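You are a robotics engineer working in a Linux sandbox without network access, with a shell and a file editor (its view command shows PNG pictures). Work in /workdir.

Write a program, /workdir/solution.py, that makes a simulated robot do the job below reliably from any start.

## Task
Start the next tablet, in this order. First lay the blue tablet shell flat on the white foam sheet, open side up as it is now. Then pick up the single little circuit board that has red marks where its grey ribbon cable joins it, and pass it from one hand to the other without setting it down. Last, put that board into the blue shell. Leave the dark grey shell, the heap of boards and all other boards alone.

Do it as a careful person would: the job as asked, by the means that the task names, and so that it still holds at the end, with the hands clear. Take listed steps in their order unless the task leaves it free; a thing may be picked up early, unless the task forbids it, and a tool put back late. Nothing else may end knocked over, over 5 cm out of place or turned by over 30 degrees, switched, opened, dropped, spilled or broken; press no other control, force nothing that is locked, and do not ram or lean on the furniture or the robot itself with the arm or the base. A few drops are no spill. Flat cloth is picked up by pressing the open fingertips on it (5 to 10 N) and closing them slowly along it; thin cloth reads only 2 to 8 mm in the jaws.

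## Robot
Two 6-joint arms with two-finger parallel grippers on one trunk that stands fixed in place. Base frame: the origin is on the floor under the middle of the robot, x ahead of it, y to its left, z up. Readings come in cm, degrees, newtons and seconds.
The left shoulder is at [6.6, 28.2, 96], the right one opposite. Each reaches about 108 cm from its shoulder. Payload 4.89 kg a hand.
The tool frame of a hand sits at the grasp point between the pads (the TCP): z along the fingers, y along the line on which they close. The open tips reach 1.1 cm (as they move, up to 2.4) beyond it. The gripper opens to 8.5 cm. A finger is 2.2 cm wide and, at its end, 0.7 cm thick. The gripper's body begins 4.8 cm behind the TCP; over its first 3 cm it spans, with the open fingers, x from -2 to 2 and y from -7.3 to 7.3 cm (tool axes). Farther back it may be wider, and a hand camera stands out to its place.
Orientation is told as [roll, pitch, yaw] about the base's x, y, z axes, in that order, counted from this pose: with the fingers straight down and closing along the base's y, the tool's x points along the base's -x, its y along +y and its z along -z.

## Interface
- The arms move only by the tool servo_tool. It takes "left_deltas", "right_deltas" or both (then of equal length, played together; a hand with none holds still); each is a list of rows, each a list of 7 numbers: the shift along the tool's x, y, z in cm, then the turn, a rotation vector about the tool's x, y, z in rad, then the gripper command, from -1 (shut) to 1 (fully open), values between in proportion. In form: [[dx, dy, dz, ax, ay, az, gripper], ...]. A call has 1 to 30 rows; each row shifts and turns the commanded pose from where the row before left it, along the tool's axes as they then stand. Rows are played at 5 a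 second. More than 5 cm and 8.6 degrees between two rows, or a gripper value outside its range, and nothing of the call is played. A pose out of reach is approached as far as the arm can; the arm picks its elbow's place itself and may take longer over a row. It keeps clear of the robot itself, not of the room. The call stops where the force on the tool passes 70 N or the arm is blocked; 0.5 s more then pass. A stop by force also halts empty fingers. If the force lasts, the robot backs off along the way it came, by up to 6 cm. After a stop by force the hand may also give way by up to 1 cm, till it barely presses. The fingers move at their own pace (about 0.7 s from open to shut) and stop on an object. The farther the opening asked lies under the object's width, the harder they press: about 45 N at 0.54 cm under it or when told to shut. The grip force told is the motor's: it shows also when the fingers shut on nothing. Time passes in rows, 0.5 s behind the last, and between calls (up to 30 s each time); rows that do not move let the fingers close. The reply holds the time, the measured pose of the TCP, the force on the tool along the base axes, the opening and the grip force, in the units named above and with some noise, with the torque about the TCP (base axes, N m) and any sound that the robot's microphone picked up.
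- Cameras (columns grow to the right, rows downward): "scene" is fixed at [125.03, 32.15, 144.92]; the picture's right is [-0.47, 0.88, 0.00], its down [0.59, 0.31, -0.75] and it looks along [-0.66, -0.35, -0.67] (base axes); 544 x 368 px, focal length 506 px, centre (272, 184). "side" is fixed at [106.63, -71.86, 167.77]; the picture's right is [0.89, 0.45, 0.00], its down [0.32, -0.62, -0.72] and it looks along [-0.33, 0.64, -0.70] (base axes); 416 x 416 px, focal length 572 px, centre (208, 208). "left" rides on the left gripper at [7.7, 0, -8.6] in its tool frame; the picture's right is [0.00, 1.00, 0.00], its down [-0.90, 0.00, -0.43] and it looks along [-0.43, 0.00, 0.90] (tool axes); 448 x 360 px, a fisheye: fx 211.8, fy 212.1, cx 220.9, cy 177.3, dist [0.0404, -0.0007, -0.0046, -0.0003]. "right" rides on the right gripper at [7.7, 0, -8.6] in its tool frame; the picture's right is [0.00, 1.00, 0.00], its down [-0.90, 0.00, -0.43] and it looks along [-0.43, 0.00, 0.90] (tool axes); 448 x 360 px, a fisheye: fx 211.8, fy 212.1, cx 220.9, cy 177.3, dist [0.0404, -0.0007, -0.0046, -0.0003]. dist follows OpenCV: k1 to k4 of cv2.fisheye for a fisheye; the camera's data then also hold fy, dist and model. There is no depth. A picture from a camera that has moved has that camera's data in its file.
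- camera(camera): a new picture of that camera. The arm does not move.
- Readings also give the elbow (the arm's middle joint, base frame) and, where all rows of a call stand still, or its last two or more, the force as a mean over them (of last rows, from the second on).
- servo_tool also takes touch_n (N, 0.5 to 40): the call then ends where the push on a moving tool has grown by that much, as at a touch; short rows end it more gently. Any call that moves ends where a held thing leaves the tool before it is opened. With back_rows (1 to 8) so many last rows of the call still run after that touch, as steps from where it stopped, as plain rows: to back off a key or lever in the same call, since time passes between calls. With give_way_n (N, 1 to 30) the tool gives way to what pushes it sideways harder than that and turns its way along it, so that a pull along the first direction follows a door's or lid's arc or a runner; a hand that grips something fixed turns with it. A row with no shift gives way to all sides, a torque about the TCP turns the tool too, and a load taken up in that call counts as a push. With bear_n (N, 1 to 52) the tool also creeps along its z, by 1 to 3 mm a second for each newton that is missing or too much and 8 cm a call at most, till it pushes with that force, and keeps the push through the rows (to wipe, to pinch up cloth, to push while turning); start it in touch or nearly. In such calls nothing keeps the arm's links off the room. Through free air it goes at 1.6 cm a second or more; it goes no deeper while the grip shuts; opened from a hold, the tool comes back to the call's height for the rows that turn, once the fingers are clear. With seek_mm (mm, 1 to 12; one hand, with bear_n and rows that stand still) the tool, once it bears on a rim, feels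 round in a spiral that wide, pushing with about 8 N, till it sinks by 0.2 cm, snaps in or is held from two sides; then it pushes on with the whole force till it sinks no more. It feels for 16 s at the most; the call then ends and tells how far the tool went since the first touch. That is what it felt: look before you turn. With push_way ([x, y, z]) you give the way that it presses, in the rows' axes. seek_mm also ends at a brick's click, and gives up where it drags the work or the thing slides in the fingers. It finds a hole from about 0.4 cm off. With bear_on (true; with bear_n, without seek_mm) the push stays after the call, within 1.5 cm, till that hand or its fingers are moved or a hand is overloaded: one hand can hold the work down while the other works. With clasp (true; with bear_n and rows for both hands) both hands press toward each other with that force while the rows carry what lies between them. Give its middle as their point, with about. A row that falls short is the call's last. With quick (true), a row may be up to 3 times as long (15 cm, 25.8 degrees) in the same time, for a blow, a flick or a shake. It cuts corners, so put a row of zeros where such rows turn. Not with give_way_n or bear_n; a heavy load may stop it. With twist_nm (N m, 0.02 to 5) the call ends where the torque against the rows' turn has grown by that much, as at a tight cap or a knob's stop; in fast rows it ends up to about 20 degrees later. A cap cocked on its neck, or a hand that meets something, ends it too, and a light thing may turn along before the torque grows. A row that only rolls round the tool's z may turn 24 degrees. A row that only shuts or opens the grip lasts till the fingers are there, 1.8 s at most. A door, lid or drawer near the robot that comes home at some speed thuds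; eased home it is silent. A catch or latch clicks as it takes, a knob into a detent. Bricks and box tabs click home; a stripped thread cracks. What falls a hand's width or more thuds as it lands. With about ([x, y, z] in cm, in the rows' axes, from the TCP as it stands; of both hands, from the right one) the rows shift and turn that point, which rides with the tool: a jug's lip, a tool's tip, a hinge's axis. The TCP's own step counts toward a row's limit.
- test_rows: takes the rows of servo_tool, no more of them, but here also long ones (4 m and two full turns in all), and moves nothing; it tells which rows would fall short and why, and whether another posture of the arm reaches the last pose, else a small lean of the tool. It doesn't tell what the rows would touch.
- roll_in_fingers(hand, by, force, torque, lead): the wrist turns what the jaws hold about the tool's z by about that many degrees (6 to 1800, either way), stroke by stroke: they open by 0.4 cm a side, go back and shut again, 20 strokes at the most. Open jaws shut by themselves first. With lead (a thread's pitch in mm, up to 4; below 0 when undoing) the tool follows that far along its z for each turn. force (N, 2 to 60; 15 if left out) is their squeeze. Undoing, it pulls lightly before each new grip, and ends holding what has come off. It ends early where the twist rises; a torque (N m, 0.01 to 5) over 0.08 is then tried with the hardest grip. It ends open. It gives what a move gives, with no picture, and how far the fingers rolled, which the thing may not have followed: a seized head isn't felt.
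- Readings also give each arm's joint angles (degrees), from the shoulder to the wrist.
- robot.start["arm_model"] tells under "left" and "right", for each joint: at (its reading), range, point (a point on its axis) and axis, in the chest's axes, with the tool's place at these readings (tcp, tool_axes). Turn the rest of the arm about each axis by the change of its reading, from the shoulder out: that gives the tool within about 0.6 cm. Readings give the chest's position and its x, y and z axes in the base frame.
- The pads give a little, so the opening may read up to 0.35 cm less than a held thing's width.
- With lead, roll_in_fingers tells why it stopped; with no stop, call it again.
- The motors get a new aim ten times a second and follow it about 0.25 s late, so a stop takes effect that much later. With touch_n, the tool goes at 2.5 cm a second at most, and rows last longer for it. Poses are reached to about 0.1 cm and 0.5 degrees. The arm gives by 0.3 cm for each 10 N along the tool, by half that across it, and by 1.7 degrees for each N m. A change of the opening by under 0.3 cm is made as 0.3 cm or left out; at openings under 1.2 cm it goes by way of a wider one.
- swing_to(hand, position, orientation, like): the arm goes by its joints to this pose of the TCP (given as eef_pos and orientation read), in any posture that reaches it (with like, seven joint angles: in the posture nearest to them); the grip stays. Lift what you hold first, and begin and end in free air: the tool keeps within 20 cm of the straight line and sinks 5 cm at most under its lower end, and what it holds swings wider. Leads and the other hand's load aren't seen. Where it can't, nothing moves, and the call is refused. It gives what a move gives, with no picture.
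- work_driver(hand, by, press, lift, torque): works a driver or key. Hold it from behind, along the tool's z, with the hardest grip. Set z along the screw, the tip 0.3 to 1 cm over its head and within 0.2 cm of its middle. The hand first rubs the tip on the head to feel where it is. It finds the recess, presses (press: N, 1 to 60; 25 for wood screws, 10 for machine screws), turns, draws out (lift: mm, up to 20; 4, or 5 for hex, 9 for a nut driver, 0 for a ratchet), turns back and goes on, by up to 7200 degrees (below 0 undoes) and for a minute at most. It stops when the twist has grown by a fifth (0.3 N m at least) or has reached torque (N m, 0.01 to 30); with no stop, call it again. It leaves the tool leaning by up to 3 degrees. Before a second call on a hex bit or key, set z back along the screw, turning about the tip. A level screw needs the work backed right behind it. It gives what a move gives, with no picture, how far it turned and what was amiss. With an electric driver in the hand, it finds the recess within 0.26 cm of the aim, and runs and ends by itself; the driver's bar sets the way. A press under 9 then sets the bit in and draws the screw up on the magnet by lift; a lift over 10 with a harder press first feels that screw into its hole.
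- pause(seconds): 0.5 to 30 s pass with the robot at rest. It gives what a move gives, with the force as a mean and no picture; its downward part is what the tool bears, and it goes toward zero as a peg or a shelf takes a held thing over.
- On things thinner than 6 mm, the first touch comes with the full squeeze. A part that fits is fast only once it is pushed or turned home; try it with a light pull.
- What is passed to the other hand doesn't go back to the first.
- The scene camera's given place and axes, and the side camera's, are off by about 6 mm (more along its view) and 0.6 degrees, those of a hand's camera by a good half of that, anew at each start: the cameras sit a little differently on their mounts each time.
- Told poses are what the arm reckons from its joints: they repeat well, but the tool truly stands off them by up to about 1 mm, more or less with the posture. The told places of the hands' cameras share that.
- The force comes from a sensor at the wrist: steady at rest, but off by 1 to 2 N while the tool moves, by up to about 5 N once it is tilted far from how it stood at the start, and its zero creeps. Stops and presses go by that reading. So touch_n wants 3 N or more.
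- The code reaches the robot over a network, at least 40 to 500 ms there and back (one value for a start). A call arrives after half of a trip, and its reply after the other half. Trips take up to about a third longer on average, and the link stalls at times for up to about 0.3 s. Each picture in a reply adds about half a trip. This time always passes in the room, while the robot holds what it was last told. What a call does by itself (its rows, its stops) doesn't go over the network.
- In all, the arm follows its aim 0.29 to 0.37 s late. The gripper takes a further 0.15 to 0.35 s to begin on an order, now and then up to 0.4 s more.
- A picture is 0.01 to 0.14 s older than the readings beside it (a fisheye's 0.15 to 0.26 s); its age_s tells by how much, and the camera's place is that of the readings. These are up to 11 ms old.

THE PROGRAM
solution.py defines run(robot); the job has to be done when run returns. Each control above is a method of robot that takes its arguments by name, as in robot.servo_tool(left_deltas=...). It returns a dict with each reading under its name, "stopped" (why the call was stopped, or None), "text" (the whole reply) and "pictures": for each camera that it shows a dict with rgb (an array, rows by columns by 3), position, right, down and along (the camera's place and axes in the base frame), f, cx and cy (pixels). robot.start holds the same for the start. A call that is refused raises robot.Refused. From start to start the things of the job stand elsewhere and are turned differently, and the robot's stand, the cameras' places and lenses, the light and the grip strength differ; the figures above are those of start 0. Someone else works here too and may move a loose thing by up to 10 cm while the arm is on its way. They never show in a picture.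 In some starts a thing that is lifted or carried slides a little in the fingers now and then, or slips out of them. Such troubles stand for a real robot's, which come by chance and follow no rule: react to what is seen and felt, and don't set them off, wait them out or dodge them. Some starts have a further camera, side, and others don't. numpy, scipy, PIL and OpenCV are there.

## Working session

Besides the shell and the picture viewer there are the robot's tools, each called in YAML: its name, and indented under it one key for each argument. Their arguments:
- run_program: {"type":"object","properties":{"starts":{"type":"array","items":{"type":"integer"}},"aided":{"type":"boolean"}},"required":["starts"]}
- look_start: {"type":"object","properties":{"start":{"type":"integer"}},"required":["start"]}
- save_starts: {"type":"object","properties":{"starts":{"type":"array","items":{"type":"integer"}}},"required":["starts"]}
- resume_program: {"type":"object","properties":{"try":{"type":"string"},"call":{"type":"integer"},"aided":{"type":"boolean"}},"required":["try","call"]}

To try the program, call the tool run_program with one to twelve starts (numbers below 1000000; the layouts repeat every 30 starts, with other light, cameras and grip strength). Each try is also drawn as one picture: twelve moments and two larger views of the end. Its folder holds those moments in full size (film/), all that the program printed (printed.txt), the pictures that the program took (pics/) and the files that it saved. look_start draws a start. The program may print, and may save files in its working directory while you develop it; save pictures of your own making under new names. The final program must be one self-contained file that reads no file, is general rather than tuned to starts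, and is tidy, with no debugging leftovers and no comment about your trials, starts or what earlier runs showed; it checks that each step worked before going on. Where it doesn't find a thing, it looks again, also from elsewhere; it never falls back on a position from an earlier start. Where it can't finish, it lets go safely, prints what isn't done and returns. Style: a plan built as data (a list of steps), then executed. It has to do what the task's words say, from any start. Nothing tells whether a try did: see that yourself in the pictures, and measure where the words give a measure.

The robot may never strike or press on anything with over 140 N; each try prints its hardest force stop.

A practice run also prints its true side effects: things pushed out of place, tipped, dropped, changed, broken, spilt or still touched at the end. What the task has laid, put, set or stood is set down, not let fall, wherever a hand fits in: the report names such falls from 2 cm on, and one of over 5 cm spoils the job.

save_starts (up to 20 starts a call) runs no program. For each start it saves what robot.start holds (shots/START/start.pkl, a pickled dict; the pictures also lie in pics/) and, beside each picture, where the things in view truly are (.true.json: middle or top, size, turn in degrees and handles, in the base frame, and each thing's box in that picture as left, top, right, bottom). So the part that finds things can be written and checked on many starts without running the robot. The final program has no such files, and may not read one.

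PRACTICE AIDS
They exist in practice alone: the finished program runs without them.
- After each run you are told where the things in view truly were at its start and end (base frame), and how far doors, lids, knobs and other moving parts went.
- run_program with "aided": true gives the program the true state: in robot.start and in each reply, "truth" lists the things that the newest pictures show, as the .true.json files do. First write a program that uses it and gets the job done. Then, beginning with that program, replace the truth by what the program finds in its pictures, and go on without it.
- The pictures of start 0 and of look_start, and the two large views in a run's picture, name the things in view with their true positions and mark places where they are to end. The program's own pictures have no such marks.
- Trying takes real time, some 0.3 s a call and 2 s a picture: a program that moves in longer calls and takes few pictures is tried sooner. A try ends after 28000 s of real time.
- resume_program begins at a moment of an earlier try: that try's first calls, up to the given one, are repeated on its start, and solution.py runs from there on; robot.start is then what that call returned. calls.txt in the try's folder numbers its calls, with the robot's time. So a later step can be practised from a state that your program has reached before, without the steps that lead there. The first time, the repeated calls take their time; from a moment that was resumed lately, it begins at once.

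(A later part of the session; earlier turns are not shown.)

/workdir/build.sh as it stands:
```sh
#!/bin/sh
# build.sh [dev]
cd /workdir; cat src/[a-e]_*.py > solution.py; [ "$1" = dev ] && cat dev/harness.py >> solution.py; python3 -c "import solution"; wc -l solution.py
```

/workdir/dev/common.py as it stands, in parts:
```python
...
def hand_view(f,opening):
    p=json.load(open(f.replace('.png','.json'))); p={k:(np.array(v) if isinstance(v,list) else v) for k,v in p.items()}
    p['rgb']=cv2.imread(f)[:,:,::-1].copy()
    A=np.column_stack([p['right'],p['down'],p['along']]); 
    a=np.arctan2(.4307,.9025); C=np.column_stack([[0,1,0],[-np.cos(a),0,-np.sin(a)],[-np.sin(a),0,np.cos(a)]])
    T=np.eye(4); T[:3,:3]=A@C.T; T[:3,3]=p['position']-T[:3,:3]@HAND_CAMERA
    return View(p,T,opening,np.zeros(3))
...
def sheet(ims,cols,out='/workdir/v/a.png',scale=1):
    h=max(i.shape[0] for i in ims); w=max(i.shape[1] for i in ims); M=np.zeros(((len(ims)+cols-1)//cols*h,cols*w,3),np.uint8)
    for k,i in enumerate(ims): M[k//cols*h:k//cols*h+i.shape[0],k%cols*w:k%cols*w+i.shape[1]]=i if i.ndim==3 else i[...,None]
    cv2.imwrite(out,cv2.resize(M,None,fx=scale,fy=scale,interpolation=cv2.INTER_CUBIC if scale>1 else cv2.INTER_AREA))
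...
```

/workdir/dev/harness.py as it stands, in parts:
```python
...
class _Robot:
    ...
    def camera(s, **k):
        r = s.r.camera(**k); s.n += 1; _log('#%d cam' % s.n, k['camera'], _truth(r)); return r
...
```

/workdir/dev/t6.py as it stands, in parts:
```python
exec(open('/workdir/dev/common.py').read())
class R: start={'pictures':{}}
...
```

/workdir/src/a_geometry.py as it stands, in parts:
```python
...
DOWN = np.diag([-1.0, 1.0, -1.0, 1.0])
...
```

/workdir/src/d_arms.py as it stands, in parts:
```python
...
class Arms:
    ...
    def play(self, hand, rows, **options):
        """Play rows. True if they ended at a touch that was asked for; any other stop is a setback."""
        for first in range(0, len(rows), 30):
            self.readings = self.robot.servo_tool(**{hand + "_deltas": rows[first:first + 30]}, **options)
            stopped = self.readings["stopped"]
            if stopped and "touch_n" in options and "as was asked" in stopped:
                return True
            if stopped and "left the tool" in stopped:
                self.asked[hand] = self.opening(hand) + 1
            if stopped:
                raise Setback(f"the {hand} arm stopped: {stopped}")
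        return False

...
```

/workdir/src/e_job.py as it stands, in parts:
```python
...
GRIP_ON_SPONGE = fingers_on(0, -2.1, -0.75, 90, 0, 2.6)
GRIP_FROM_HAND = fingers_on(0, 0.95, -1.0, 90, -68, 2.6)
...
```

View /workdir/runs/023_start442/film.png

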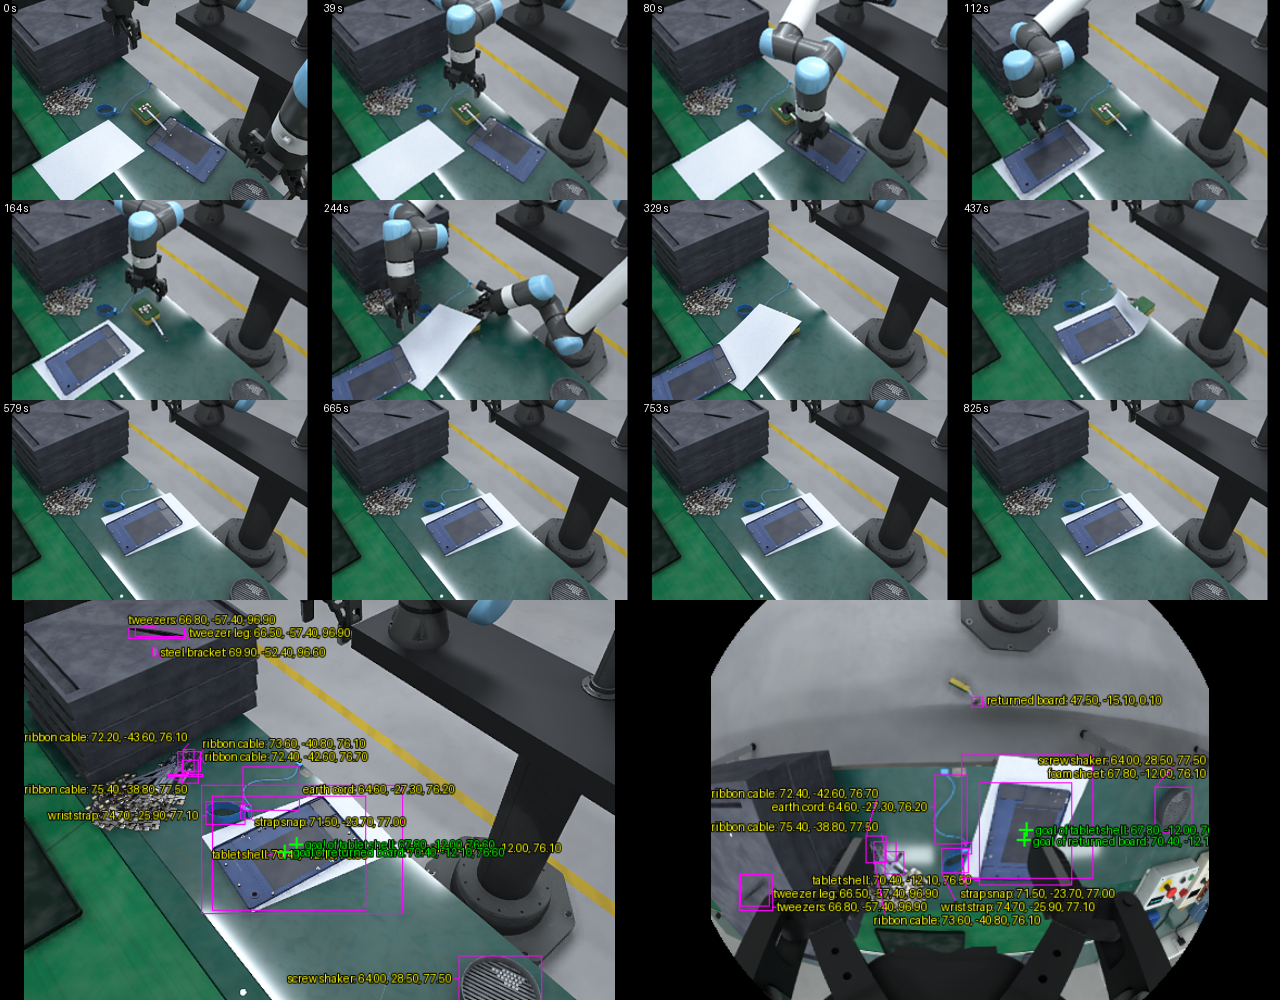

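```bash
cd /workdir && sed -n 40,150p runs/023_start442/calls.txt | tr '\n' ';' | sed 's/ servo_tool/ s/g; s/ camera/ C/g; s/ s s/ m/g'; echo; ls runs/023_start442/pics | grep png | tr '\n' ' '; cat dev/lg; cat dev/rec; cat dev/common.py
```

```text
40 96.7 m;41 97.0 s C;42 104.3 m;43 109.0 m;44 109.3 s C;45 111.8 m;46 115.4 m;47 116.8 m;48 118.8 m;49 120.5 m;50 122.3 m;51 126.0 m;52 126.3 s C;53 130.9 m;54 131.2 s C;55 134.2 m;56 134.5 s C;57 136.5 m;58 138.4 m;59 141.2 m;60 143.8 m;61 145.5 m;62 146.9 m;63 152.7 m;64 152.9 s C;65 158.6 m;66 158.8 s C;67 163.6 m;68 163.9 s C;69 165.4 m;70 169.9 m;71 170.2 s C;72 180.0 m;73 182.7 m;74 183.0 s C;75 186.0 m;76 186.3 s C;77 188.3 m;78 190.2 m;79 192.8 m;80 195.7 m;81 200.9 m;82 202.2 m;83 207.4 m;84 210.1 m;85 210.4 s C;86 210.9 s C;87 214.5 m;88 214.8 s C;89 215.3 s C;90 219.8 m;91 222.2 m;92 224.8 m;93 228.3 m;94 228.6 s C;95 234.8 m;96 238.4 m;97 244.2 m;98 245.6 m;99 247.8 m;100 249.5 m;101 253.8 m;102 255.6 m;103 261.1 m;104 261.4 s C;105 264.6 m;106 267.5 m;107 267.8 s C;108 270.9 m;109 271.2 s C;110 271.7 s C;111 276.3 m;112 276.6 s C;113 280.2 m;114 280.5 s C;115 283.9 m;116 284.2 s C;117 289.8 m;118 290.1 s C;119 291.8 m;120 296.6 m;121 296.9 s C;122 298.8 m;123 303.3 m;124 303.6 s C;125 309.6 m;126 313.6 m;127 317.3 m;128 317.6 s C;129 321.5 m;130 325.1 m;131 325.4 s C;132 329.1 m;133 329.4 s C;134 329.9 s C;135 336.9 m;136 337.1 s C;137 340.7 m;138 341.0 s C;139 343.0 m;140 345.4 m;141 347.7 m;142 353.9 m;143 355.6 m;144 355.9 s C;145 357.6 m;146 357.9 s C;147 360.4 m;148 362.9 m;149 364.2 m;150 366.4 m;
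000_left.png 000_right.png 000_scene.png 000_side.png 004_left.png 008_right.png 010_scene.png 011_side.png 014_right.png 017_right.png 019_right.png 023_right.png 027_left.png 030_left.png 034_left.png 038_right.png 041_right.png 044_right.png 046_right.png 054_right.png 058_right.png 069_right.png 071_right.png 074_right.png 084_right.png 086_right.png 089_right.png 092_right.png 096_right.png 098_right.png 109_left.png 110_right.png 113_left.png 114_right.png 120_left.png 132_left.png 135_right.png 137_scene.png 138_side.png 140_right.png 142_right.png 144_right.png 147_right.png 150_right.png 153_right.png 158_left.png 161_right.png 164_scene.png 165_side.png 167_right.png 169_right.png 176_right.png 178_right.png 187_right.png 190_left.png 194_right.png 196_scene.png 197_side.png 199_right.png 201_right.png 208_right.png 210_right.png 218_right.png 222_left.png 225_right.png 227_scene.png 228_side.png 230_right.png 232_right.png 237_right.png 246_left.png 249_right.png 251_scene.png 252_side.png 254_right.png 256_right.png 258_right.png 260_right.png 267_right.png 269_right.png 277_right.png 279_right.png 283_left.png 286_right.png 288_scene.png 289_side.png 291_right.png 293_right.png 296_right.png 299_right.png 304_left.png 306_left.png 309_right.png 311_scene.png 312_side.png 314_right.png 316_right.png 319_left.png 322_right.png 324_scene.png 325_side.png 327_right.png 329_right.png 331_right.png 334_left.png 337_right.png 339_scene.png 340_side.png 342_right.png 344_right.png 346_right.png 348_right.png 351_right.png 354_right.png 359_left.png 362_right.png 364_scene.png 365_side.png 367_right.png 370_left.png 372_left.png 375_right.png 377_scene.png 378_side.png 380_right.png 382_right.png 384_right.png 386_right.png 389_right.png 392_right.png #!/bin/sh
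# lg RUN : compact log
grep -v " cam " /workdir/runs/$1/log.txt | sed -E "s/stopped in row ([0-9]+) \((left|right) hand\): the /STOP\1 /; s/force on the to/touch/; s/ +/ /g; s/\{'touch_n': ([0-9]+)\}/t\1/; s/, None//g; s/,//g; s/ F \[[-0-9.]+ [-0-9.]+ ([-0-9.]+)\]/ F\1/" | cut -c1-${2:-190}
#!/bin/sh
# rec RUN : recovery digest
/workdir/dev/lg $1 250 | sed -n '/FORCED/,$p' | grep -A1 --no-group-separator "FORCED\|marked\|GRASP\|!!!" | grep "FORCED\|marked\|GRASP\|!!!\|board(" | sed -E 's/array//g; s/np.float64//g; s/#[0-9]+ right 4 .*board/   board/' | cut -c1-${2:-150}
import sys,pickle,json,glob,time,os
for f in sorted(glob.glob('/workdir/src/[a-e]_*.py')): exec(compile(open(f).read(),f,'exec'))
np.set_printoptions(precision=2,suppress=True,linewidth=200)
def start(s):
    st=pickle.load(open(f'/workdir/shots/{s}/start.pkl','rb'))
    T={}
    for f in sorted(glob.glob(f'/workdir/shots/{s}/pics/*.true.json')):
        d=json.load(open(f)); d=d if isinstance(d,list) else d.get('things',d)
        for t in d: T.setdefault(t['name'],t)
    V={}
    for c,p in st['pictures'].items():
        if c in SIDE:
            r,pi,y=st[c+'_orientation']; V[c]=View(p,pose(*st[c+'_eef_pos'],y,pi,r)@DOWN,st[c+'_opening'],np.zeros(3))
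        else: V[c]=View(p)
    return st,V,T
def hand_view(f,opening):
    p=json.load(open(f.replace('.png','.json'))); p={k:(np.array(v) if isinstance(v,list) else v) for k,v in p.items()}
    p['rgb']=cv2.imread(f)[:,:,::-1].copy()
    A=np.column_stack([p['right'],p['down'],p['along']]); 
    a=np.arctan2(.4307,.9025); C=np.column_stack([[0,1,0],[-np.cos(a),0,-np.sin(a)],[-np.sin(a),0,np.cos(a)]])
    T=np.eye(4); T[:3,:3]=A@C.T; T[:3,3]=p['position']-T[:3,:3]@HAND_CAMERA
    return View(p,T,opening,np.zeros(3))
def masked(v):
    h,w=v.rgb.shape[:2]; r,c=np.mgrid[:h,:w]; x=(c-v.lens['cx'])/v.lens['f']; y=(r-v.lens['cy'])/v.lens['f']; t=np.hypot(x,y)+1e-9; th=t/(1+.04*t*t)
    d=np.stack([x/t*np.sin(th),y/t*np.sin(th),np.cos(th)],-1)@v.axes.T
    m=v.sees((v.origin()+30*d).reshape(-1,3)).reshape(h,w)
    im=v.rgb.copy(); im[~m,0]+=70; return np.clip(im,0,255).astype(np.uint8)[:,:,::-1]
def err(P,t): return np.array([*(P[:2,3]-t['centre'][:2]),wrap(yaw_of(P)-(t.get('yaw') or 0))])
def sheet(ims,cols,out='/workdir/v/a.png',scale=1):
    h=max(i.shape[0] for i in ims); w=max(i.shape[1] for i in ims); M=np.zeros(((len(ims)+cols-1)//cols*h,cols*w,3),np.uint8)
    for k,i in enumerate(ims): M[k//cols*h:k//cols*h+i.shape[0],k%cols*w:k%cols*w+i.shape[1]]=i if i.ndim==3 else i[...,None]
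    cv2.imwrite(out,cv2.resize(M,None,fx=scale,fy=scale,interpolation=cv2.INTER_CUBIC if scale>1 else cv2.INTER_AREA))
def load_fits(run):
    out=[]
    for name,vs,guess,freedom,cal,blurs,t,res,score,now in pickle.load(open(f'/workdir/runs/{run}/fits.pkl','rb')):
        out.append(dict(name=name,views=[View(*v) for v in vs],guess=guess,freedom=freedom,cal=cal,blurs=blurs,t=t,res=res,score=score,now=now))
    return out
def rect(v,F,half=3.2,step=0.025):
    P=grid((-half,-half),(half,half),step); X=apply(F,P.reshape(-1,3)); rc=v.pixels(X).astype(np.float32)
    im=cv2.remap(v.rgb.astype(np.uint8),rc[1].reshape(P.shape[:2]),rc[0].reshape(P.shape[:2]),cv2.INTER_CUBIC)[:,:,::-1].copy()
    m=v.sees(X).reshape(P.shape[:2]); im[~m,2]=np.clip(im[~m,2].astype(int)+50,0,255)
    if half<6:
        val=(draw_board(P)[0]>.7).astype(np.uint8); cs,_=cv2.findContours(val,cv2.RETR_LIST,cv2.CHAIN_APPROX_NONE); cv2.drawContours(im,cs,-1,(0,255,0),1)
    return im
import re
def mounts(run):
    m=re.findall(r"'mount', array\(\[(.*?)\]",open(f'/workdir/runs/{run}/log.txt').read()); return [np.array(eval(x)) for x in m[:2]]
def pics_between(run,t0,t1,cam='right'):
    """(time,file) of the pictures of a camera within a time span"""
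    ts=[float(l.split()[0]) for l in open(f'/workdir/runs/{run}/log.txt') if f' cam {cam}' in l]
    fs=sorted(glob.glob(f'/workdir/runs/{run}/pics/*_{cam}.png'))[1:]
    assert len(ts)==len(fs),(len(ts),len(fs))
    return [(t,f) for t,f in zip(ts,fs) if t0<=t<=t1]
def crop(v,pt,r=45,s=3):
    y,x=v.pixels(np.array([pt],float))[:,0]; im=cv2.getRectSubPix(v.rgb.astype(np.uint8),(2*r,2*r),(float(x),float(y)))[:,:,::-1]
    return cv2.resize(im,None,fx=s,fy=s,interpolation=cv2.INTER_CUBIC)
def fixed_view(f):
    p=json.load(open(f.replace('.png','.json'))); p={k:(np.array(v) if isinstance(v,list) else v) for k,v in p.items()}
    p['rgb']=cv2.imread(f)[:,:,::-1].copy(); return View(p)
```

```bash
cd /workdir && cat > /tmp/s.py <<'EOF'
exec(open('/workdir/dev/common.py').read())
d='/workdir/runs/023_start442/pics/'
names=['074_right','084_right','092_right','096_right','098_right','109_left','110_right','113_left','114_right','120_left','132_left','137_scene']
ims=[]
for n in names:
    im=cv2.imread(d+n+'.png')[:360,:448].copy(); cv2.putText(im,n,(5,15),0,.5,(0,255,255),1); ims.append(im)
sheet(ims,4,scale=0.9)
EOF
python3 /tmp/s.py; ./build.sh dev
```

```text
1416 solution.py
```

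View /workdir/v/a.png

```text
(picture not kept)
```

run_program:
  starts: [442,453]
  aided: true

```text
start 442: the program ran to its end; ended at 251 s after 109 calls; force stops 0; side effects: none; picture: runs/024_start442/film.png
truly, at the start (base frame, cm): tablet shell middle [65.6, 3.9, 76.4], turned 11.0 degrees; foam sheet middle [92.1, -13.3, 76.0], its own corners [[76.8, -3.6, 76.1], [78.9, -22.3, 76.1], [107.4, -23.0, 75.8], [105.3, -4.2, 75.8]], 100% lying open; returned board middle [67.0, -16.0, 79.4], turned 90.0 degrees; emergency stop middle [88.1, 36.5, 84.6], slid to 0.0 (shut 0.0, open 0.6); screw shaker middle [64.0, 28.5, 77.5], turned -70.0 degrees; earth cord middle [65.8, -24.7, 76.2]; sponge middle [67.0, -16.0, 77.6]; ribbon cable middle [67.0, -11.4, 79.2], turned to 2.0 degrees (shut 0.0, open 120.0); strap snap middle [75.2, -23.2, 77.0], turned 134.0 degrees; steel bracket middle [69.9, -52.4, 96.6], turned -115.0 degrees; wrist strap middle [77.8, -25.9, 77.1], its own corners [[75.4, -23.7, 76.1], [75.7, -23.4, 76.1], [75.7, -23.4, 78.2], [75.5, -23.7, 78.2]], 17% lying open; belt stop button middle [87.5, 44.7, 82.2], slid to -0.0 (shut 0.0, open 0.4); ribbon cable middle [75.4, -38.8, 77.5], turned to -8.6 degrees (shut 0.0, open 120.0); charging board middle [81.8, -36.2, 77.7], turned -137.0 degrees; ribbon cable middle [67.0, -4.9, 78.5], turned to 8.3 degrees (shut 0.0, open 120.0); belt start button middle [87.5, 49.7, 82.2], slid to -0.0 (shut 0.0, open 0.4)
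truly, at the end (base frame, cm): tablet shell middle [92.1, -13.4, 76.5], turned -90.0 degrees; foam sheet middle [92.1, -13.3, 76.0], its own corners [[76.8, -3.6, 76.1], [78.9, -22.3, 76.1], [107.4, -22.9, 75.8], [105.3, -4.2, 75.8]], 100% lying open; returned board middle [87.8, -14.6, 76.5], turned 16.0 degrees; screw shaker middle [64.0, 28.5, 77.5], turned -70.0 degrees; earth cord middle [65.8, -24.7, 76.2]; steel bracket middle [69.9, -52.4, 96.6], turned -115.0 degrees; sponge middle [67.0, -15.8, 77.6]; tweezer leg middle [66.5, -57.4, 96.9], turned to -0.0 degrees (shut 0.0, open 3.0); tweezers middle [66.8, -57.4, 96.9], turned -56.0 degrees; strap snap middle [75.2, -23.2, 77.0], turned 134.0 degrees; wrist strap middle [77.8, -25.9, 77.1], its own corners [[75.4, -23.7, 76.1], [75.7, -23.4, 76.1], [75.7, -23.4, 78.2], [75.5, -23.7, 78.2]], 17% lying open; ribbon cable middle [75.4, -38.8, 77.5], turned to -8.6 degrees (shut 0.0, open 120.0); ribbon cable middle [72.4, -42.6, 76.7], turned to -0.7 degrees (shut 0.0, open 120.0); ribbon cable middle [73.6, -40.8, 76.1], turned to -0.9 degrees (shut 0.0, open 120.0); ribbon cable middle [72.2, -43.6, 76.1], turned to -0.4 degrees (shut 0.0, open 120.0); ribbon cable middle [74.1, -42.9, 76.8], turned to -3.1 degrees (shut 0.0, open 120.0)
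truly, parts that move: emergency stop slides from 0 (shut) to 6 (open) mm: 0 at the start, 0 to 0 on the way, 0 at the end; ribbon cable turns from 0 (shut) to 120 (open) degrees: 2 at the start, 2 to 2 on the way, 2 at the end; belt stop button slides from 0 (shut) to 4 (open) mm: -0 at the start, -0 to -0 on the way, -0 at the end; ribbon cable turns from 0 (shut) to 120 (open) degrees: -8.6 at the start, -8.6 to -8.6 on the way, -8.6 at the end; ribbon cable turns from 0 (shut) to 120 (open) degrees: 8.3 at the start, 8.3 to 8.7 on the way, 8.7 at the end; belt start button slides from 0 (shut) to 4 (open) mm: -0 at the start, -0 to -0 on the way, -0 at the end; belt speed dial turns from 0 (shut) to 90 (open) degrees: 0 at the start, 0 to 0 on the way, 0 at the end; ribbon cable turns from 0 (shut) to 120 (open) degrees: 2 at the start, 2 to 2 on the way, 2 at the end
Trying to lay the shell on the foam: the right arm stopped: stopped in row 7 (right hand): the held thing left the tool; the commanded pose is now the measured one.
Done: the shell lies on the foam, and the board, passed from hand to hand, lies in the shell.

start 453: the program ran to its end; ended at 195 s after 86 calls; force stops 0; side effects: none; picture: runs/024_start453/film.png
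truly, at the start (base frame, cm): tablet shell middle [73.2, 15.4, 76.4], turned -4.0 degrees; foam sheet middle [97.1, -3.3, 76.0], its own corners [[81.8, 6.4, 76.1], [83.9, -12.3, 76.1], [112.4, -13.0, 75.8], [110.3, 5.8, 75.8]], 100% lying open; returned board middle [72.0, -6.0, 79.4], turned 90.0 degrees; screw shaker middle [69.0, 38.5, 77.5], turned -70.0 degrees; ribbon cable middle [72.0, -1.4, 79.2], turned to 2.0 degrees (shut 0.0, open 120.0); sponge middle [72.0, -6.0, 77.6]; earth cord middle [70.8, -14.7, 76.2]; ribbon cable middle [72.0, 5.1, 78.5], turned to 8.3 degrees (shut 0.0, open 120.0); steel bracket middle [74.9, -42.4, 96.6], turned -115.0 degrees; strap snap middle [80.2, -13.2, 77.0], turned 134.0 degrees; emergency stop middle [93.1, 46.5, 84.6], slid to 0.0 (shut 0.0, open 0.6); wrist strap middle [82.8, -15.9, 77.1], its own corners [[80.4, -13.7, 76.1], [80.7, -13.4, 76.1], [80.7, -13.4, 78.2], [80.5, -13.7, 78.2]], 17% lying open; tweezer leg middle [71.5, -47.4, 96.9], turned to -0.0 degrees (shut 0.0, open 3.0); tweezers middle [71.8, -47.4, 96.9], turned -56.0 degrees; ribbon cable middle [80.4, -28.8, 77.5], turned to -8.6 degrees (shut 0.0, open 120.0); ribbon cable middle [77.4, -32.6, 76.7], turned to -0.7 degrees (shut 0.0, open 120.0)
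truly, at the end (base frame, cm): tablet shell middle [96.9, -3.5, 76.5], turned -91.0 degrees; foam sheet middle [97.1, -3.3, 76.0], its own corners [[81.8, 6.4, 76.1], [83.9, -12.3, 76.1], [112.4, -12.9, 75.8], [110.3, 5.8, 75.8]], 100% lying open; returned board middle [92.5, -4.5, 76.5], turned 16.0 degrees; steel bracket middle [74.9, -42.4, 96.6], turned -115.0 degrees; tweezer leg middle [71.5, -47.4, 96.9], turned to -0.0 degrees (shut 0.0, open 3.0); tweezers middle [71.8, -47.4, 96.9], turned -56.0 degrees; screw shaker middle [69.0, 38.5, 77.5], turned -70.0 degrees; cover tray middle [74.0, -53.2, 94.4], turned 91.0 degrees; earth cord middle [70.8, -14.7, 76.2]; foam tray middle [74.4, -53.6, 90.3], turned -89.0 degrees; ribbon cable middle [77.4, -32.6, 76.7], turned to -0.7 degrees (shut 0.0, open 120.0); sponge middle [71.9, -6.3, 77.6]; ribbon cable middle [77.2, -33.6, 76.1], turned to -0.4 degrees (shut 0.0, open 120.0); ribbon cable middle [78.7, -33.8, 76.8], turned to -2.8 degrees (shut 0.0, open 120.0); ribbon cable middle [78.6, -30.8, 76.1], turned to -0.9 degrees (shut 0.0, open 120.0); ribbon cable middle [79.1, -32.9, 76.8], turned to -3.1 degrees (shut 0.0, open 120.0)
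truly, parts that move: ribbon cable turns from 0 (shut) to 120 (open) degrees: 2 at the start, 2 to 2 on the way, 2 at the end; ribbon cable turns from 0 (shut) to 120 (open) degrees: 8.3 at the start, 8.3 to 8.7 on the way, 8.7 at the end; emergency stop slides from 0 (shut) to 6 (open) mm: 0 at the start, 0 to 0 on the way, 0 at the end; tweezer leg turns from 0 (shut) to 3 (open) degrees: -0 at the start, -0 to -0 on the way, -0 at the end; ribbon cable turns from 0 (shut) to 120 (open) degrees: -8.6 at the start, -8.6 to -8.6 on the way, -8.6 at the end; ribbon cable turns from 0 (shut) to 120 (open) degrees: -0.7 at the start, -0.7 to -0.7 on the way, -0.7 at the end; ribbon cable turns from 0 (shut) to 120 (open) degrees: -0.4 at the start, -0.4 to -0.4 on the way, -0.4 at the end; ribbon cable turns from 0 (shut) to 120 (open) degrees: -0.9 at the start, -0.9 to -0.9 on the way, -0.9 at the end
Done: the shell lies on the foam, and the board, passed from hand to hand, lies in the shell.
```

```bash
cd /workdir && cat > /tmp/s.py <<'EOF'
exec(open('/workdir/dev/common.py').read())
def p(P): return np.array([*P[:3, 3], *Rotation.from_matrix(P[:3, :3]).as_euler('xyz', degrees=True)[::-1]])
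for run,names in (('023_start442',['096_right','098_right','109_left','110_right','113_left','114_right','120_left']),('023_start445',None)):
    d=f'/workdir/runs/{run}/pics/'
    if names is None: names=[os.path.basename(f)[:-4] for f in sorted(glob.glob(d+'*.png'))[-8:]]
    for n in names:
        v=hand_view(d+n+'.png',2.6); T=v.tool
        g=GRIP_FROM_HAND if 'left' in n else GRIP_ON_SPONGE
        print(run,n,p(T@DOWN),' board if at grip',p(T@np.linalg.inv(g)))
ims=[]
for run,names in (('023_start442',['109_left','110_right','113_left','114_right']),('023_start445',None)):
    d=f'/workdir/runs/{run}/pics/'
    if names is None: names=[os.path.basename(f)[:-4] for f in sorted(glob.glob(d+'*.png'))[-6:-2]]
    for n in names:
        im=cv2.imread(d+n+'.png'); y=180 if 'left' in n else 240
        im=cv2.resize(im[y-70:y+70,155:295],None,fx=2.8,fy=2.8,interpolation=cv2.INTER_CUBIC); cv2.putText(im,n,(5,15),0,.5,(0,255,255),1); ims.append(im)
sheet(ims,4)
EOF
python3 /tmp/s.py; dev/lg 024_start442 200 | sed -n '/pass the board/,/put the board/p'
```

```text
023_start442 096_right [ 68.81 -15.64  86.97 173.73  -0.08   0.34]  board if at grip [ 66.72 -15.42  85.37  83.73   0.34   0.08]
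023_start442 098_right [ 68.87 -15.69  83.05 173.2    0.13  -0.07]  board if at grip [ 66.79 -15.44  81.44  83.2   -0.07  -0.13]
023_start442 109_left [ 84.3   -8.93  85.52  80.07  45.02 -32.87]  board if at grip [ 85.52 -11.    83.95  14.63 -22.56  18.01]
023_start442 110_right [ 87.83 -16.74  81.58 111.54 -16.79 -23.24]  board if at grip [ 87.53 -14.24  80.77  14.47 -22.2   18.18]
023_start442 113_left [ 84.94 -12.9   85.55  90.71  24.78 -26.78]  board if at grip [ 86.24 -14.12  83.31  12.65 -24.15  40.66]
023_start442 114_right [ 87.81 -16.73  81.56 111.56 -16.81 -23.23]  board if at grip [ 87.51 -14.23  80.76  14.49 -22.18  18.2 ]
023_start442 120_left [ 85.67 -14.72  87.76  90.97  31.15 -26.13]  board if at grip [ 86.96 -16.18  85.65  15.21 -22.15  34.05]
023_start445 067_right [ 69.34 -15.83  87.   179.76   0.35  -0.15]  board if at grip [ 67.25 -15.81  85.38  89.76  -0.15  -0.35]
023_start445 069_right [ 69.35 -15.99  83.08 179.73  -0.37  -0.15]  board if at grip [ 67.24 -15.98  81.49  89.73  -0.15   0.37]
023_start445 081_left [ 84.34  -8.66  85.18  80.9   45.35 -31.9 ]  board if at grip [ 85.54 -10.74  83.6   14.78 -21.8   17.99]
023_start445 082_right [ 88.06 -16.95  81.37 111.73 -16.86 -23.  ]  board if at grip [ 87.74 -14.45  80.56  14.71 -21.96  18.23]
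023_start445 084_left [ 85.66 -10.48  83.86  82.16  42.01 -29.23]  board if at grip [ 86.79 -12.46  82.13  12.69 -21.27  22.09]
023_start445 085_right [ 88.06 -16.95  81.37 111.73 -16.86 -23.  ]  board if at grip [ 87.74 -14.45  80.56  14.71 -21.96  18.23]
023_start445 092_left [ 86.74 -11.94  82.16  81.18  41.27 -29.94]  board if at grip [ 87.88 -13.91  80.42  11.97 -22.03  22.64]
023_start445 105_right [89.94 -8.93 94.44 83.74 -4.3  -8.83]  board if at grip [90.42 -6.75 93.02 -6.93 -8.81  4.35]
 189.9 === pass the board to the other hand
 195.0 #84 right 21 [87.86 -16.81 81.99] [-23.1 -16.5 112.8] F0.6 o 2.53 board([87.7 -14.6 80.8] 16.0 30 [79.5 82.2])
 196.4 #85 right 2 [87.84 -16.94 81.34] [-22.7 -16.3 112.2] F0.8 o 2.53 board([87.7 -14.7 80.1] 16.0 30 [78.8 81.5])
 201.6 #86 left 21 [81.78 -5.59 90.88] [-31.6 45.2 81.6] F1.0 o 4.44 board([87.7 -14.7 80.2] 16.0 30 [78.8 81.5])
 204.3 #87 left 9 [84.13 -8.96 85.0] [-32.3 45.5 81.1] F0.6 o 4.44 
 204.3 fit BOARD_FACE 2 [ 87.51 -14.79 80.45 15.7 -21.71 20.03] score 0.76 seen 1.00 ERR [-0.19 -0.09 0.25 -0.3 -0.79] 
 207.1 #90 left 4 [85.14 -11.22 83.67] [-30.9 44.2 83.7] F0.6 o 4.44 
 207.1 fit BOARD_FACE 2 [ 87.5 -14.83 80.48 15.47 -21.7 19.92] score 0.77 seen 1.00 ERR [-0.2 -0.13 0.28 -0.53 -0.87] 
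 210.6 #93 left 8 t8 [86.28 -12.83 82.14] [-30.6 43.5 82.8] F0.9 o 4.44 
 212.9 #94 left 4 [86.32 -12.8 82.16] [-30.8 43.5 82.8] F1.6 o 2.48 board([87.7 -14.7 80.1] 16.0 30 [78.8 81.5])
 215.1 #95 right 4 [87.82 -16.96 81.34] [-22.8 -16.3 112.4] F1.0 o 3.96 board([87.6 -14.7 80.1] 16.0 30 [78.8 81.5])
 218.4 #96 right 12 [87.45 -19.8 90.37] [-22.8 -16.3 112.4] F-0.1 o 3.96 
 222.8 #97 right 17 [49.93 -25.96 106.07] [0.3 -0.2 0.1] F0.0 o 8.51 
 222.8 === put the board into the shell
```

View /workdir/v/a.png

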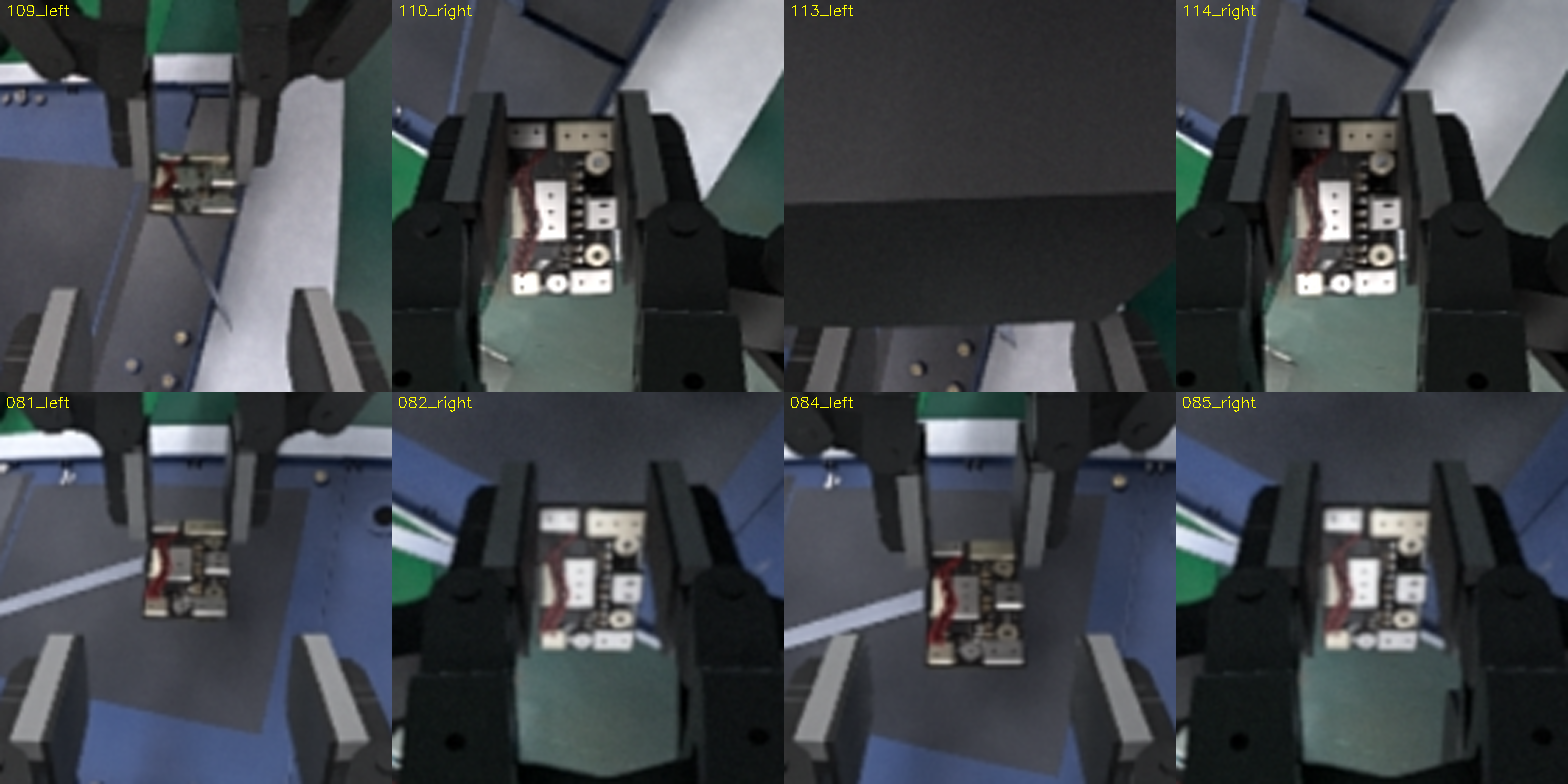

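```bash
cd /workdir && cat > dev/probe.py <<'EOF'
def run(robot):
    def show(r):
        for t in r.get('truth', []) or []:
            if t['name'] in ('returned board', 'sponge', 'foam sheet', 'tablet shell') or (t['name'] == 'ribbon cable' and t['centre'][1] > -26):
                print({k: v for k, v in t.items() if k not in ('box', 'corners', 'own_corners')})
    r = robot.start
    print(r['time'], r['right_eef_pos'], r['right_orientation'], r['right_opening'], r['right_wrist_force'])
    for c in ('scene', 'side', 'right'):
        print('--', c); r = robot.camera(camera=c)
    show(r)
EOF
cp dev/probe.py solution.py; sed -n 50,84p runs/023_start442/calls.txt | tr '\n' ';'
```

```text
50 122.3 s servo_tool;51 126.0 s servo_tool;52 126.3 s camera;53 130.9 s servo_tool;54 131.2 s camera;55 134.2 s servo_tool;56 134.5 s camera;57 136.5 s servo_tool;58 138.4 s servo_tool;59 141.2 s servo_tool;60 143.8 s servo_tool;61 145.5 s servo_tool;62 146.9 s servo_tool;63 152.7 s servo_tool;64 152.9 s camera;65 158.6 s servo_tool;66 158.8 s camera;67 163.6 s servo_tool;68 163.9 s camera;69 165.4 s servo_tool;70 169.9 s servo_tool;71 170.2 s camera;72 180.0 s servo_tool;73 182.7 s servo_tool;74 183.0 s camera;75 186.0 s servo_tool;76 186.3 s camera;77 188.3 s servo_tool;78 190.2 s servo_tool;79 192.8 s servo_tool;80 195.7 s servo_tool;81 200.9 s servo_tool;82 202.2 s servo_tool;83 207.4 s servo_tool;84 210.1 s servo_tool;
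```

resume_program:
  try: "023_start442"
  call: 62
  aided: true

```text
start 442: the program ran to its end; ended at 148 s after 3 calls; force stops 0; side effects: none; picture: runs/025_start442/film.png
truly, at the start (base frame, cm): tablet shell middle [65.6, 3.9, 76.4], turned 11.0 degrees; foam sheet middle [92.1, -13.3, 76.0], its own corners [[76.8, -3.6, 76.1], [78.9, -22.3, 76.1], [107.4, -23.0, 75.8], [105.3, -4.2, 75.8]], 100% lying open; returned board middle [67.0, -16.0, 79.4], turned 90.0 degrees; emergency stop middle [88.1, 36.5, 84.6], slid to 0.0 (shut 0.0, open 0.6); screw shaker middle [64.0, 28.5, 77.5], turned -70.0 degrees; earth cord middle [65.8, -24.7, 76.2]; sponge middle [67.0, -16.0, 77.6]; ribbon cable middle [67.0, -11.4, 79.2], turned to 2.0 degrees (shut 0.0, open 120.0); strap snap middle [75.2, -23.2, 77.0], turned 134.0 degrees; steel bracket middle [69.9, -52.4, 96.6], turned -115.0 degrees; wrist strap middle [77.8, -25.9, 77.1], its own corners [[75.4, -23.7, 76.1], [75.7, -23.4, 76.1], [75.7, -23.4, 78.2], [75.5, -23.7, 78.2]], 17% lying open; belt stop button middle [87.5, 44.7, 82.2], slid to -0.0 (shut 0.0, open 0.4); ribbon cable middle [75.4, -38.8, 77.5], turned to -8.6 degrees (shut 0.0, open 120.0); charging board middle [81.8, -36.2, 77.7], turned -137.0 degrees; ribbon cable middle [67.0, -4.9, 78.5], turned to 8.3 degrees (shut 0.0, open 120.0); belt start button middle [87.5, 49.7, 82.2], slid to -0.0 (shut 0.0, open 0.4)
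truly, at the end (base frame, cm): tablet shell middle [92.2, -13.4, 76.5], turned -91.0 degrees; foam sheet middle [92.1, -13.3, 76.0], its own corners [[76.8, -3.6, 76.1], [78.9, -22.3, 76.1], [107.4, -22.9, 75.8], [105.3, -4.2, 75.8]], 100% lying open; returned board middle [67.1, -15.6, 79.4], turned 83.0 degrees; sponge middle [67.0, -15.8, 77.6]; ribbon cable middle [67.7, -11.1, 78.8], turned to 8.5 degrees (shut 0.0, open 120.0); strap snap middle [75.2, -23.2, 77.0], turned 134.0 degrees; earth cord middle [65.8, -24.7, 76.2]; ribbon cable middle [68.4, -4.8, 77.1], turned to 10.3 degrees (shut 0.0, open 120.0); wrist strap middle [77.8, -25.9, 77.1], its own corners [[75.4, -23.7, 76.1], [75.7, -23.4, 76.1], [75.7, -23.4, 78.2], [75.5, -23.7, 78.2]], 17% lying open; charging board middle [80.1, -35.6, 76.3], turned -135.0 degrees; ribbon cable middle [75.4, -38.8, 77.5], turned to -8.6 degrees (shut 0.0, open 120.0); charging board middle [82.8, -34.3, 76.2], turned -145.0 degrees; charging board middle [81.8, -36.2, 77.7], turned -137.0 degrees; charging board middle [82.8, -35.8, 76.9], turned -141.0 degrees; ribbon cable middle [76.9, -38.9, 76.2], turned to 0.5 degrees (shut 0.0, open 120.0); ribbon cable middle [79.2, -38.7, 76.7], turned to -0.4 degrees (shut 0.0, open 120.0)
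truly, parts that move: emergency stop slides from 0 (shut) to 6 (open) mm: 0 at the start, 0 to 0 on the way, 0 at the end; ribbon cable turns from 0 (shut) to 120 (open) degrees: 2 at the start, 2 to 2.2 on the way, 2.2 at the end; belt stop button slides from 0 (shut) to 4 (open) mm: -0 at the start, -0 to -0 on the way, -0 at the end; ribbon cable turns from 0 (shut) to 120 (open) degrees: -8.6 at the start, -8.6 to -8.6 on the way, -8.6 at the end; ribbon cable turns from 0 (shut) to 120 (open) degrees: 8.3 at the start, 8.3 to 8.8 on the way, 8.8 at the end; belt start button slides from 0 (shut) to 4 (open) mm: -0 at the start, -0 to -0 on the way, -0 at the end; belt speed dial turns from 0 (shut) to 90 (open) degrees: 0 at the start, 0 to 0 on the way, 0 at the end; ribbon cable turns from 0 (shut) to 120 (open) degrees: 2 at the start, 2 to 2 on the way, 2 at the end
146.9 [68.67, -16.92, 86.97] [-22.3, 0.1, 170.8] 2.44 [0.4, -0.1, 0.0]
-- scene
-- side
-- right
{'name': 'tablet shell', 'centre': [92.2, -13.4, 76.5], 'size': [14.6, 23.6, 0.8], 'yaw': -91.0, 'tilt': 0, 'foot_top_z': [76.2, 76.9]}
{'name': 'foam sheet', 'centre': [92.1, -13.3, 76.0], 'top_z': 76.1, 'lies_open': 1.0}
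{'name': 'returned board', 'centre': [67.1, -15.6, 79.4], 'size': [2.6, 4.4, 0.3], 'yaw': 83.0, 'tilt': 1, 'foot_top_z': [79.2, 79.5]}
{'name': 'sponge', 'centre': [67.0, -15.8, 77.6], 'top_z': 79.2}
{'name': 'ribbon cable', 'centre': [67.7, -11.1, 78.8], 'moves': 'turns', 'axis': [-0.99, 0.12, 0.0], 'pivot': [67.3, -14.4, 79.3], 'now': 8.5, 'shut_open': [0.0, 120.0]}
{'name': 'ribbon cable', 'centre': [68.4, -4.8, 77.1], 'moves': 'turns', 'axis': [-0.99, 0.12, 0.0], 'pivot': [68.0, -7.9, 78.3], 'now': 10.3, 'shut_open': [0.0, 120.0]}
```

resume_program:
  try: "023_start442"
  call: 80
  aided: true

```text
start 442: the program ran to its end; ended at 197 s after 3 calls; force stops 0; side effects: reel board is still touched; picture: runs/026_start442/film.png
truly, at the start (base frame, cm): tablet shell middle [65.6, 3.9, 76.4], turned 11.0 degrees; foam sheet middle [92.1, -13.3, 76.0], its own corners [[76.8, -3.6, 76.1], [78.9, -22.3, 76.1], [107.4, -23.0, 75.8], [105.3, -4.2, 75.8]], 100% lying open; returned board middle [67.0, -16.0, 79.4], turned 90.0 degrees; emergency stop middle [88.1, 36.5, 84.6], slid to 0.0 (shut 0.0, open 0.6); screw shaker middle [64.0, 28.5, 77.5], turned -70.0 degrees; earth cord middle [65.8, -24.7, 76.2]; sponge middle [67.0, -16.0, 77.6]; ribbon cable middle [67.0, -11.4, 79.2], turned to 2.0 degrees (shut 0.0, open 120.0); strap snap middle [75.2, -23.2, 77.0], turned 134.0 degrees; steel bracket middle [69.9, -52.4, 96.6], turned -115.0 degrees; wrist strap middle [77.8, -25.9, 77.1], its own corners [[75.4, -23.7, 76.1], [75.7, -23.4, 76.1], [75.7, -23.4, 78.2], [75.5, -23.7, 78.2]], 17% lying open; belt stop button middle [87.5, 44.7, 82.2], slid to -0.0 (shut 0.0, open 0.4); ribbon cable middle [75.4, -38.8, 77.5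], turned to -8.6 degrees (shut 0.0, open 120.0); charging board middle [81.8, -36.2, 77.7], turned -137.0 degrees; ribbon cable middle [67.0, -4.9, 78.5], turned to 8.3 degrees (shut 0.0, open 120.0); belt start button middle [87.5, 49.7, 82.2], slid to -0.0 (shut 0.0, open 0.4)
truly, at the end (base frame, cm): tablet shell middle [92.2, -13.4, 76.5], turned -91.0 degrees; foam sheet middle [92.1, -13.3, 76.0], its own corners [[76.8, -3.6, 76.1], [78.9, -22.3, 76.1], [107.4, -22.9, 75.8], [105.3, -4.2, 75.8]], 100% lying open; returned board middle [67.2, -15.7, 80.9], turned 73.0 degrees; sponge middle [67.2, -16.3, 77.9]; ribbon cable middle [68.2, -11.8, 79.6], turned to 56.1 degrees (shut 0.0, open 120.0); earth cord middle [65.8, -24.7, 76.2]; strap snap middle [75.2, -23.2, 77.0], turned 134.0 degrees; ribbon cable middle [69.6, -6.1, 76.9], turned to -18.0 degrees (shut 0.0, open 120.0); wrist strap middle [77.8, -25.9, 77.1], its own corners [[75.4, -23.7, 76.1], [75.7, -23.4, 76.1], [75.7, -23.4, 78.2], [75.5, -23.7, 78.2]], 17% lying open; charging board middle [80.1, -35.6, 76.3], turned -135.0 degrees; charging board middle [82.8, -34.3, 76.2], turned -145.0 degrees; ribbon cable middle [75.4, -38.8, 77.5], turned to -8.6 degrees (shut 0.0, open 120.0); charging board middle [81.8, -36.2, 77.7], turned -137.0 degrees; charging board middle [82.8, -35.8, 76.9], turned -141.0 degrees; ribbon cable middle [76.9, -38.9, 76.2], turned to 0.5 degrees (shut 0.0, open 120.0); ribbon cable middle [78.5, -39.3, 77.2], turned to -3.5 degrees (shut 0.0, open 120.0)
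truly, parts that move: emergency stop slides from 0 (shut) to 6 (open) mm: 0 at the start, 0 to 0 on the way, 0 at the end; ribbon cable turns from 0 (shut) to 120 (open) degrees: 2 at the start, 2 to 2 on the way, 2 at the end; belt stop button slides from 0 (shut) to 4 (open) mm: -0 at the start, -0 to -0 on the way, -0 at the end; ribbon cable turns from 0 (shut) to 120 (open) degrees: -8.6 at the start, -8.6 to -8.6 on the way, -8.6 at the end; ribbon cable turns from 0 (shut) to 120 (open) degrees: 8.3 at the start, 8.3 to 8.3 on the way, 8.3 at the end; belt start button slides from 0 (shut) to 4 (open) mm: -0 at the start, -0 to -0 on the way, -0 at the end; ribbon cable turns from 0 (shut) to 120 (open) degrees: 8.5 at the start, 8.5 to 9.1 on the way, 9.1 at the end; ribbon cable turns from 0 (shut) to 120 (open) degrees: 10.3 at the start, 10.3 to 10.3 on the way, 10.3 at the end
195.7 [68.67, -16.81, 82.67] [-22.0, -0.4, 163.5] 2.48 [0.4, 0.0, 0.2]
-- scene
-- side
-- right
{'name': 'tablet shell', 'centre': [92.2, -13.4, 76.5], 'size': [14.6, 23.6, 0.8], 'yaw': -91.0, 'tilt': 0, 'foot_top_z': [76.2, 76.9]}
{'name': 'foam sheet', 'centre': [92.1, -13.3, 76.0], 'top_z': 76.1, 'lies_open': 1.0}
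{'name': 'returned board', 'centre': [67.2, -15.7, 80.9], 'size': [2.6, 4.4, 0.3], 'yaw': 73.0, 'tilt': 23, 'foot_top_z': [80.2, 81.7]}
{'name': 'sponge', 'centre': [67.2, -16.3, 77.9], 'top_z': 79.8}
{'name': 'ribbon cable', 'centre': [68.2, -11.8, 79.6], 'moves': 'turns', 'axis': [-0.96, 0.27, 0.05], 'pivot': [67.5, -14.6, 81.4], 'now': 56.1, 'shut_open': [0.0, 120.0]}
{'name': 'ribbon cable', 'centre': [69.6, -6.1, 76.9], 'moves': 'turns', 'axis': [-0.96, 0.27, 0.05], 'pivot': [68.8, -9.2, 77.8], 'now': -18.0, 'shut_open': [0.0, 120.0]}
```

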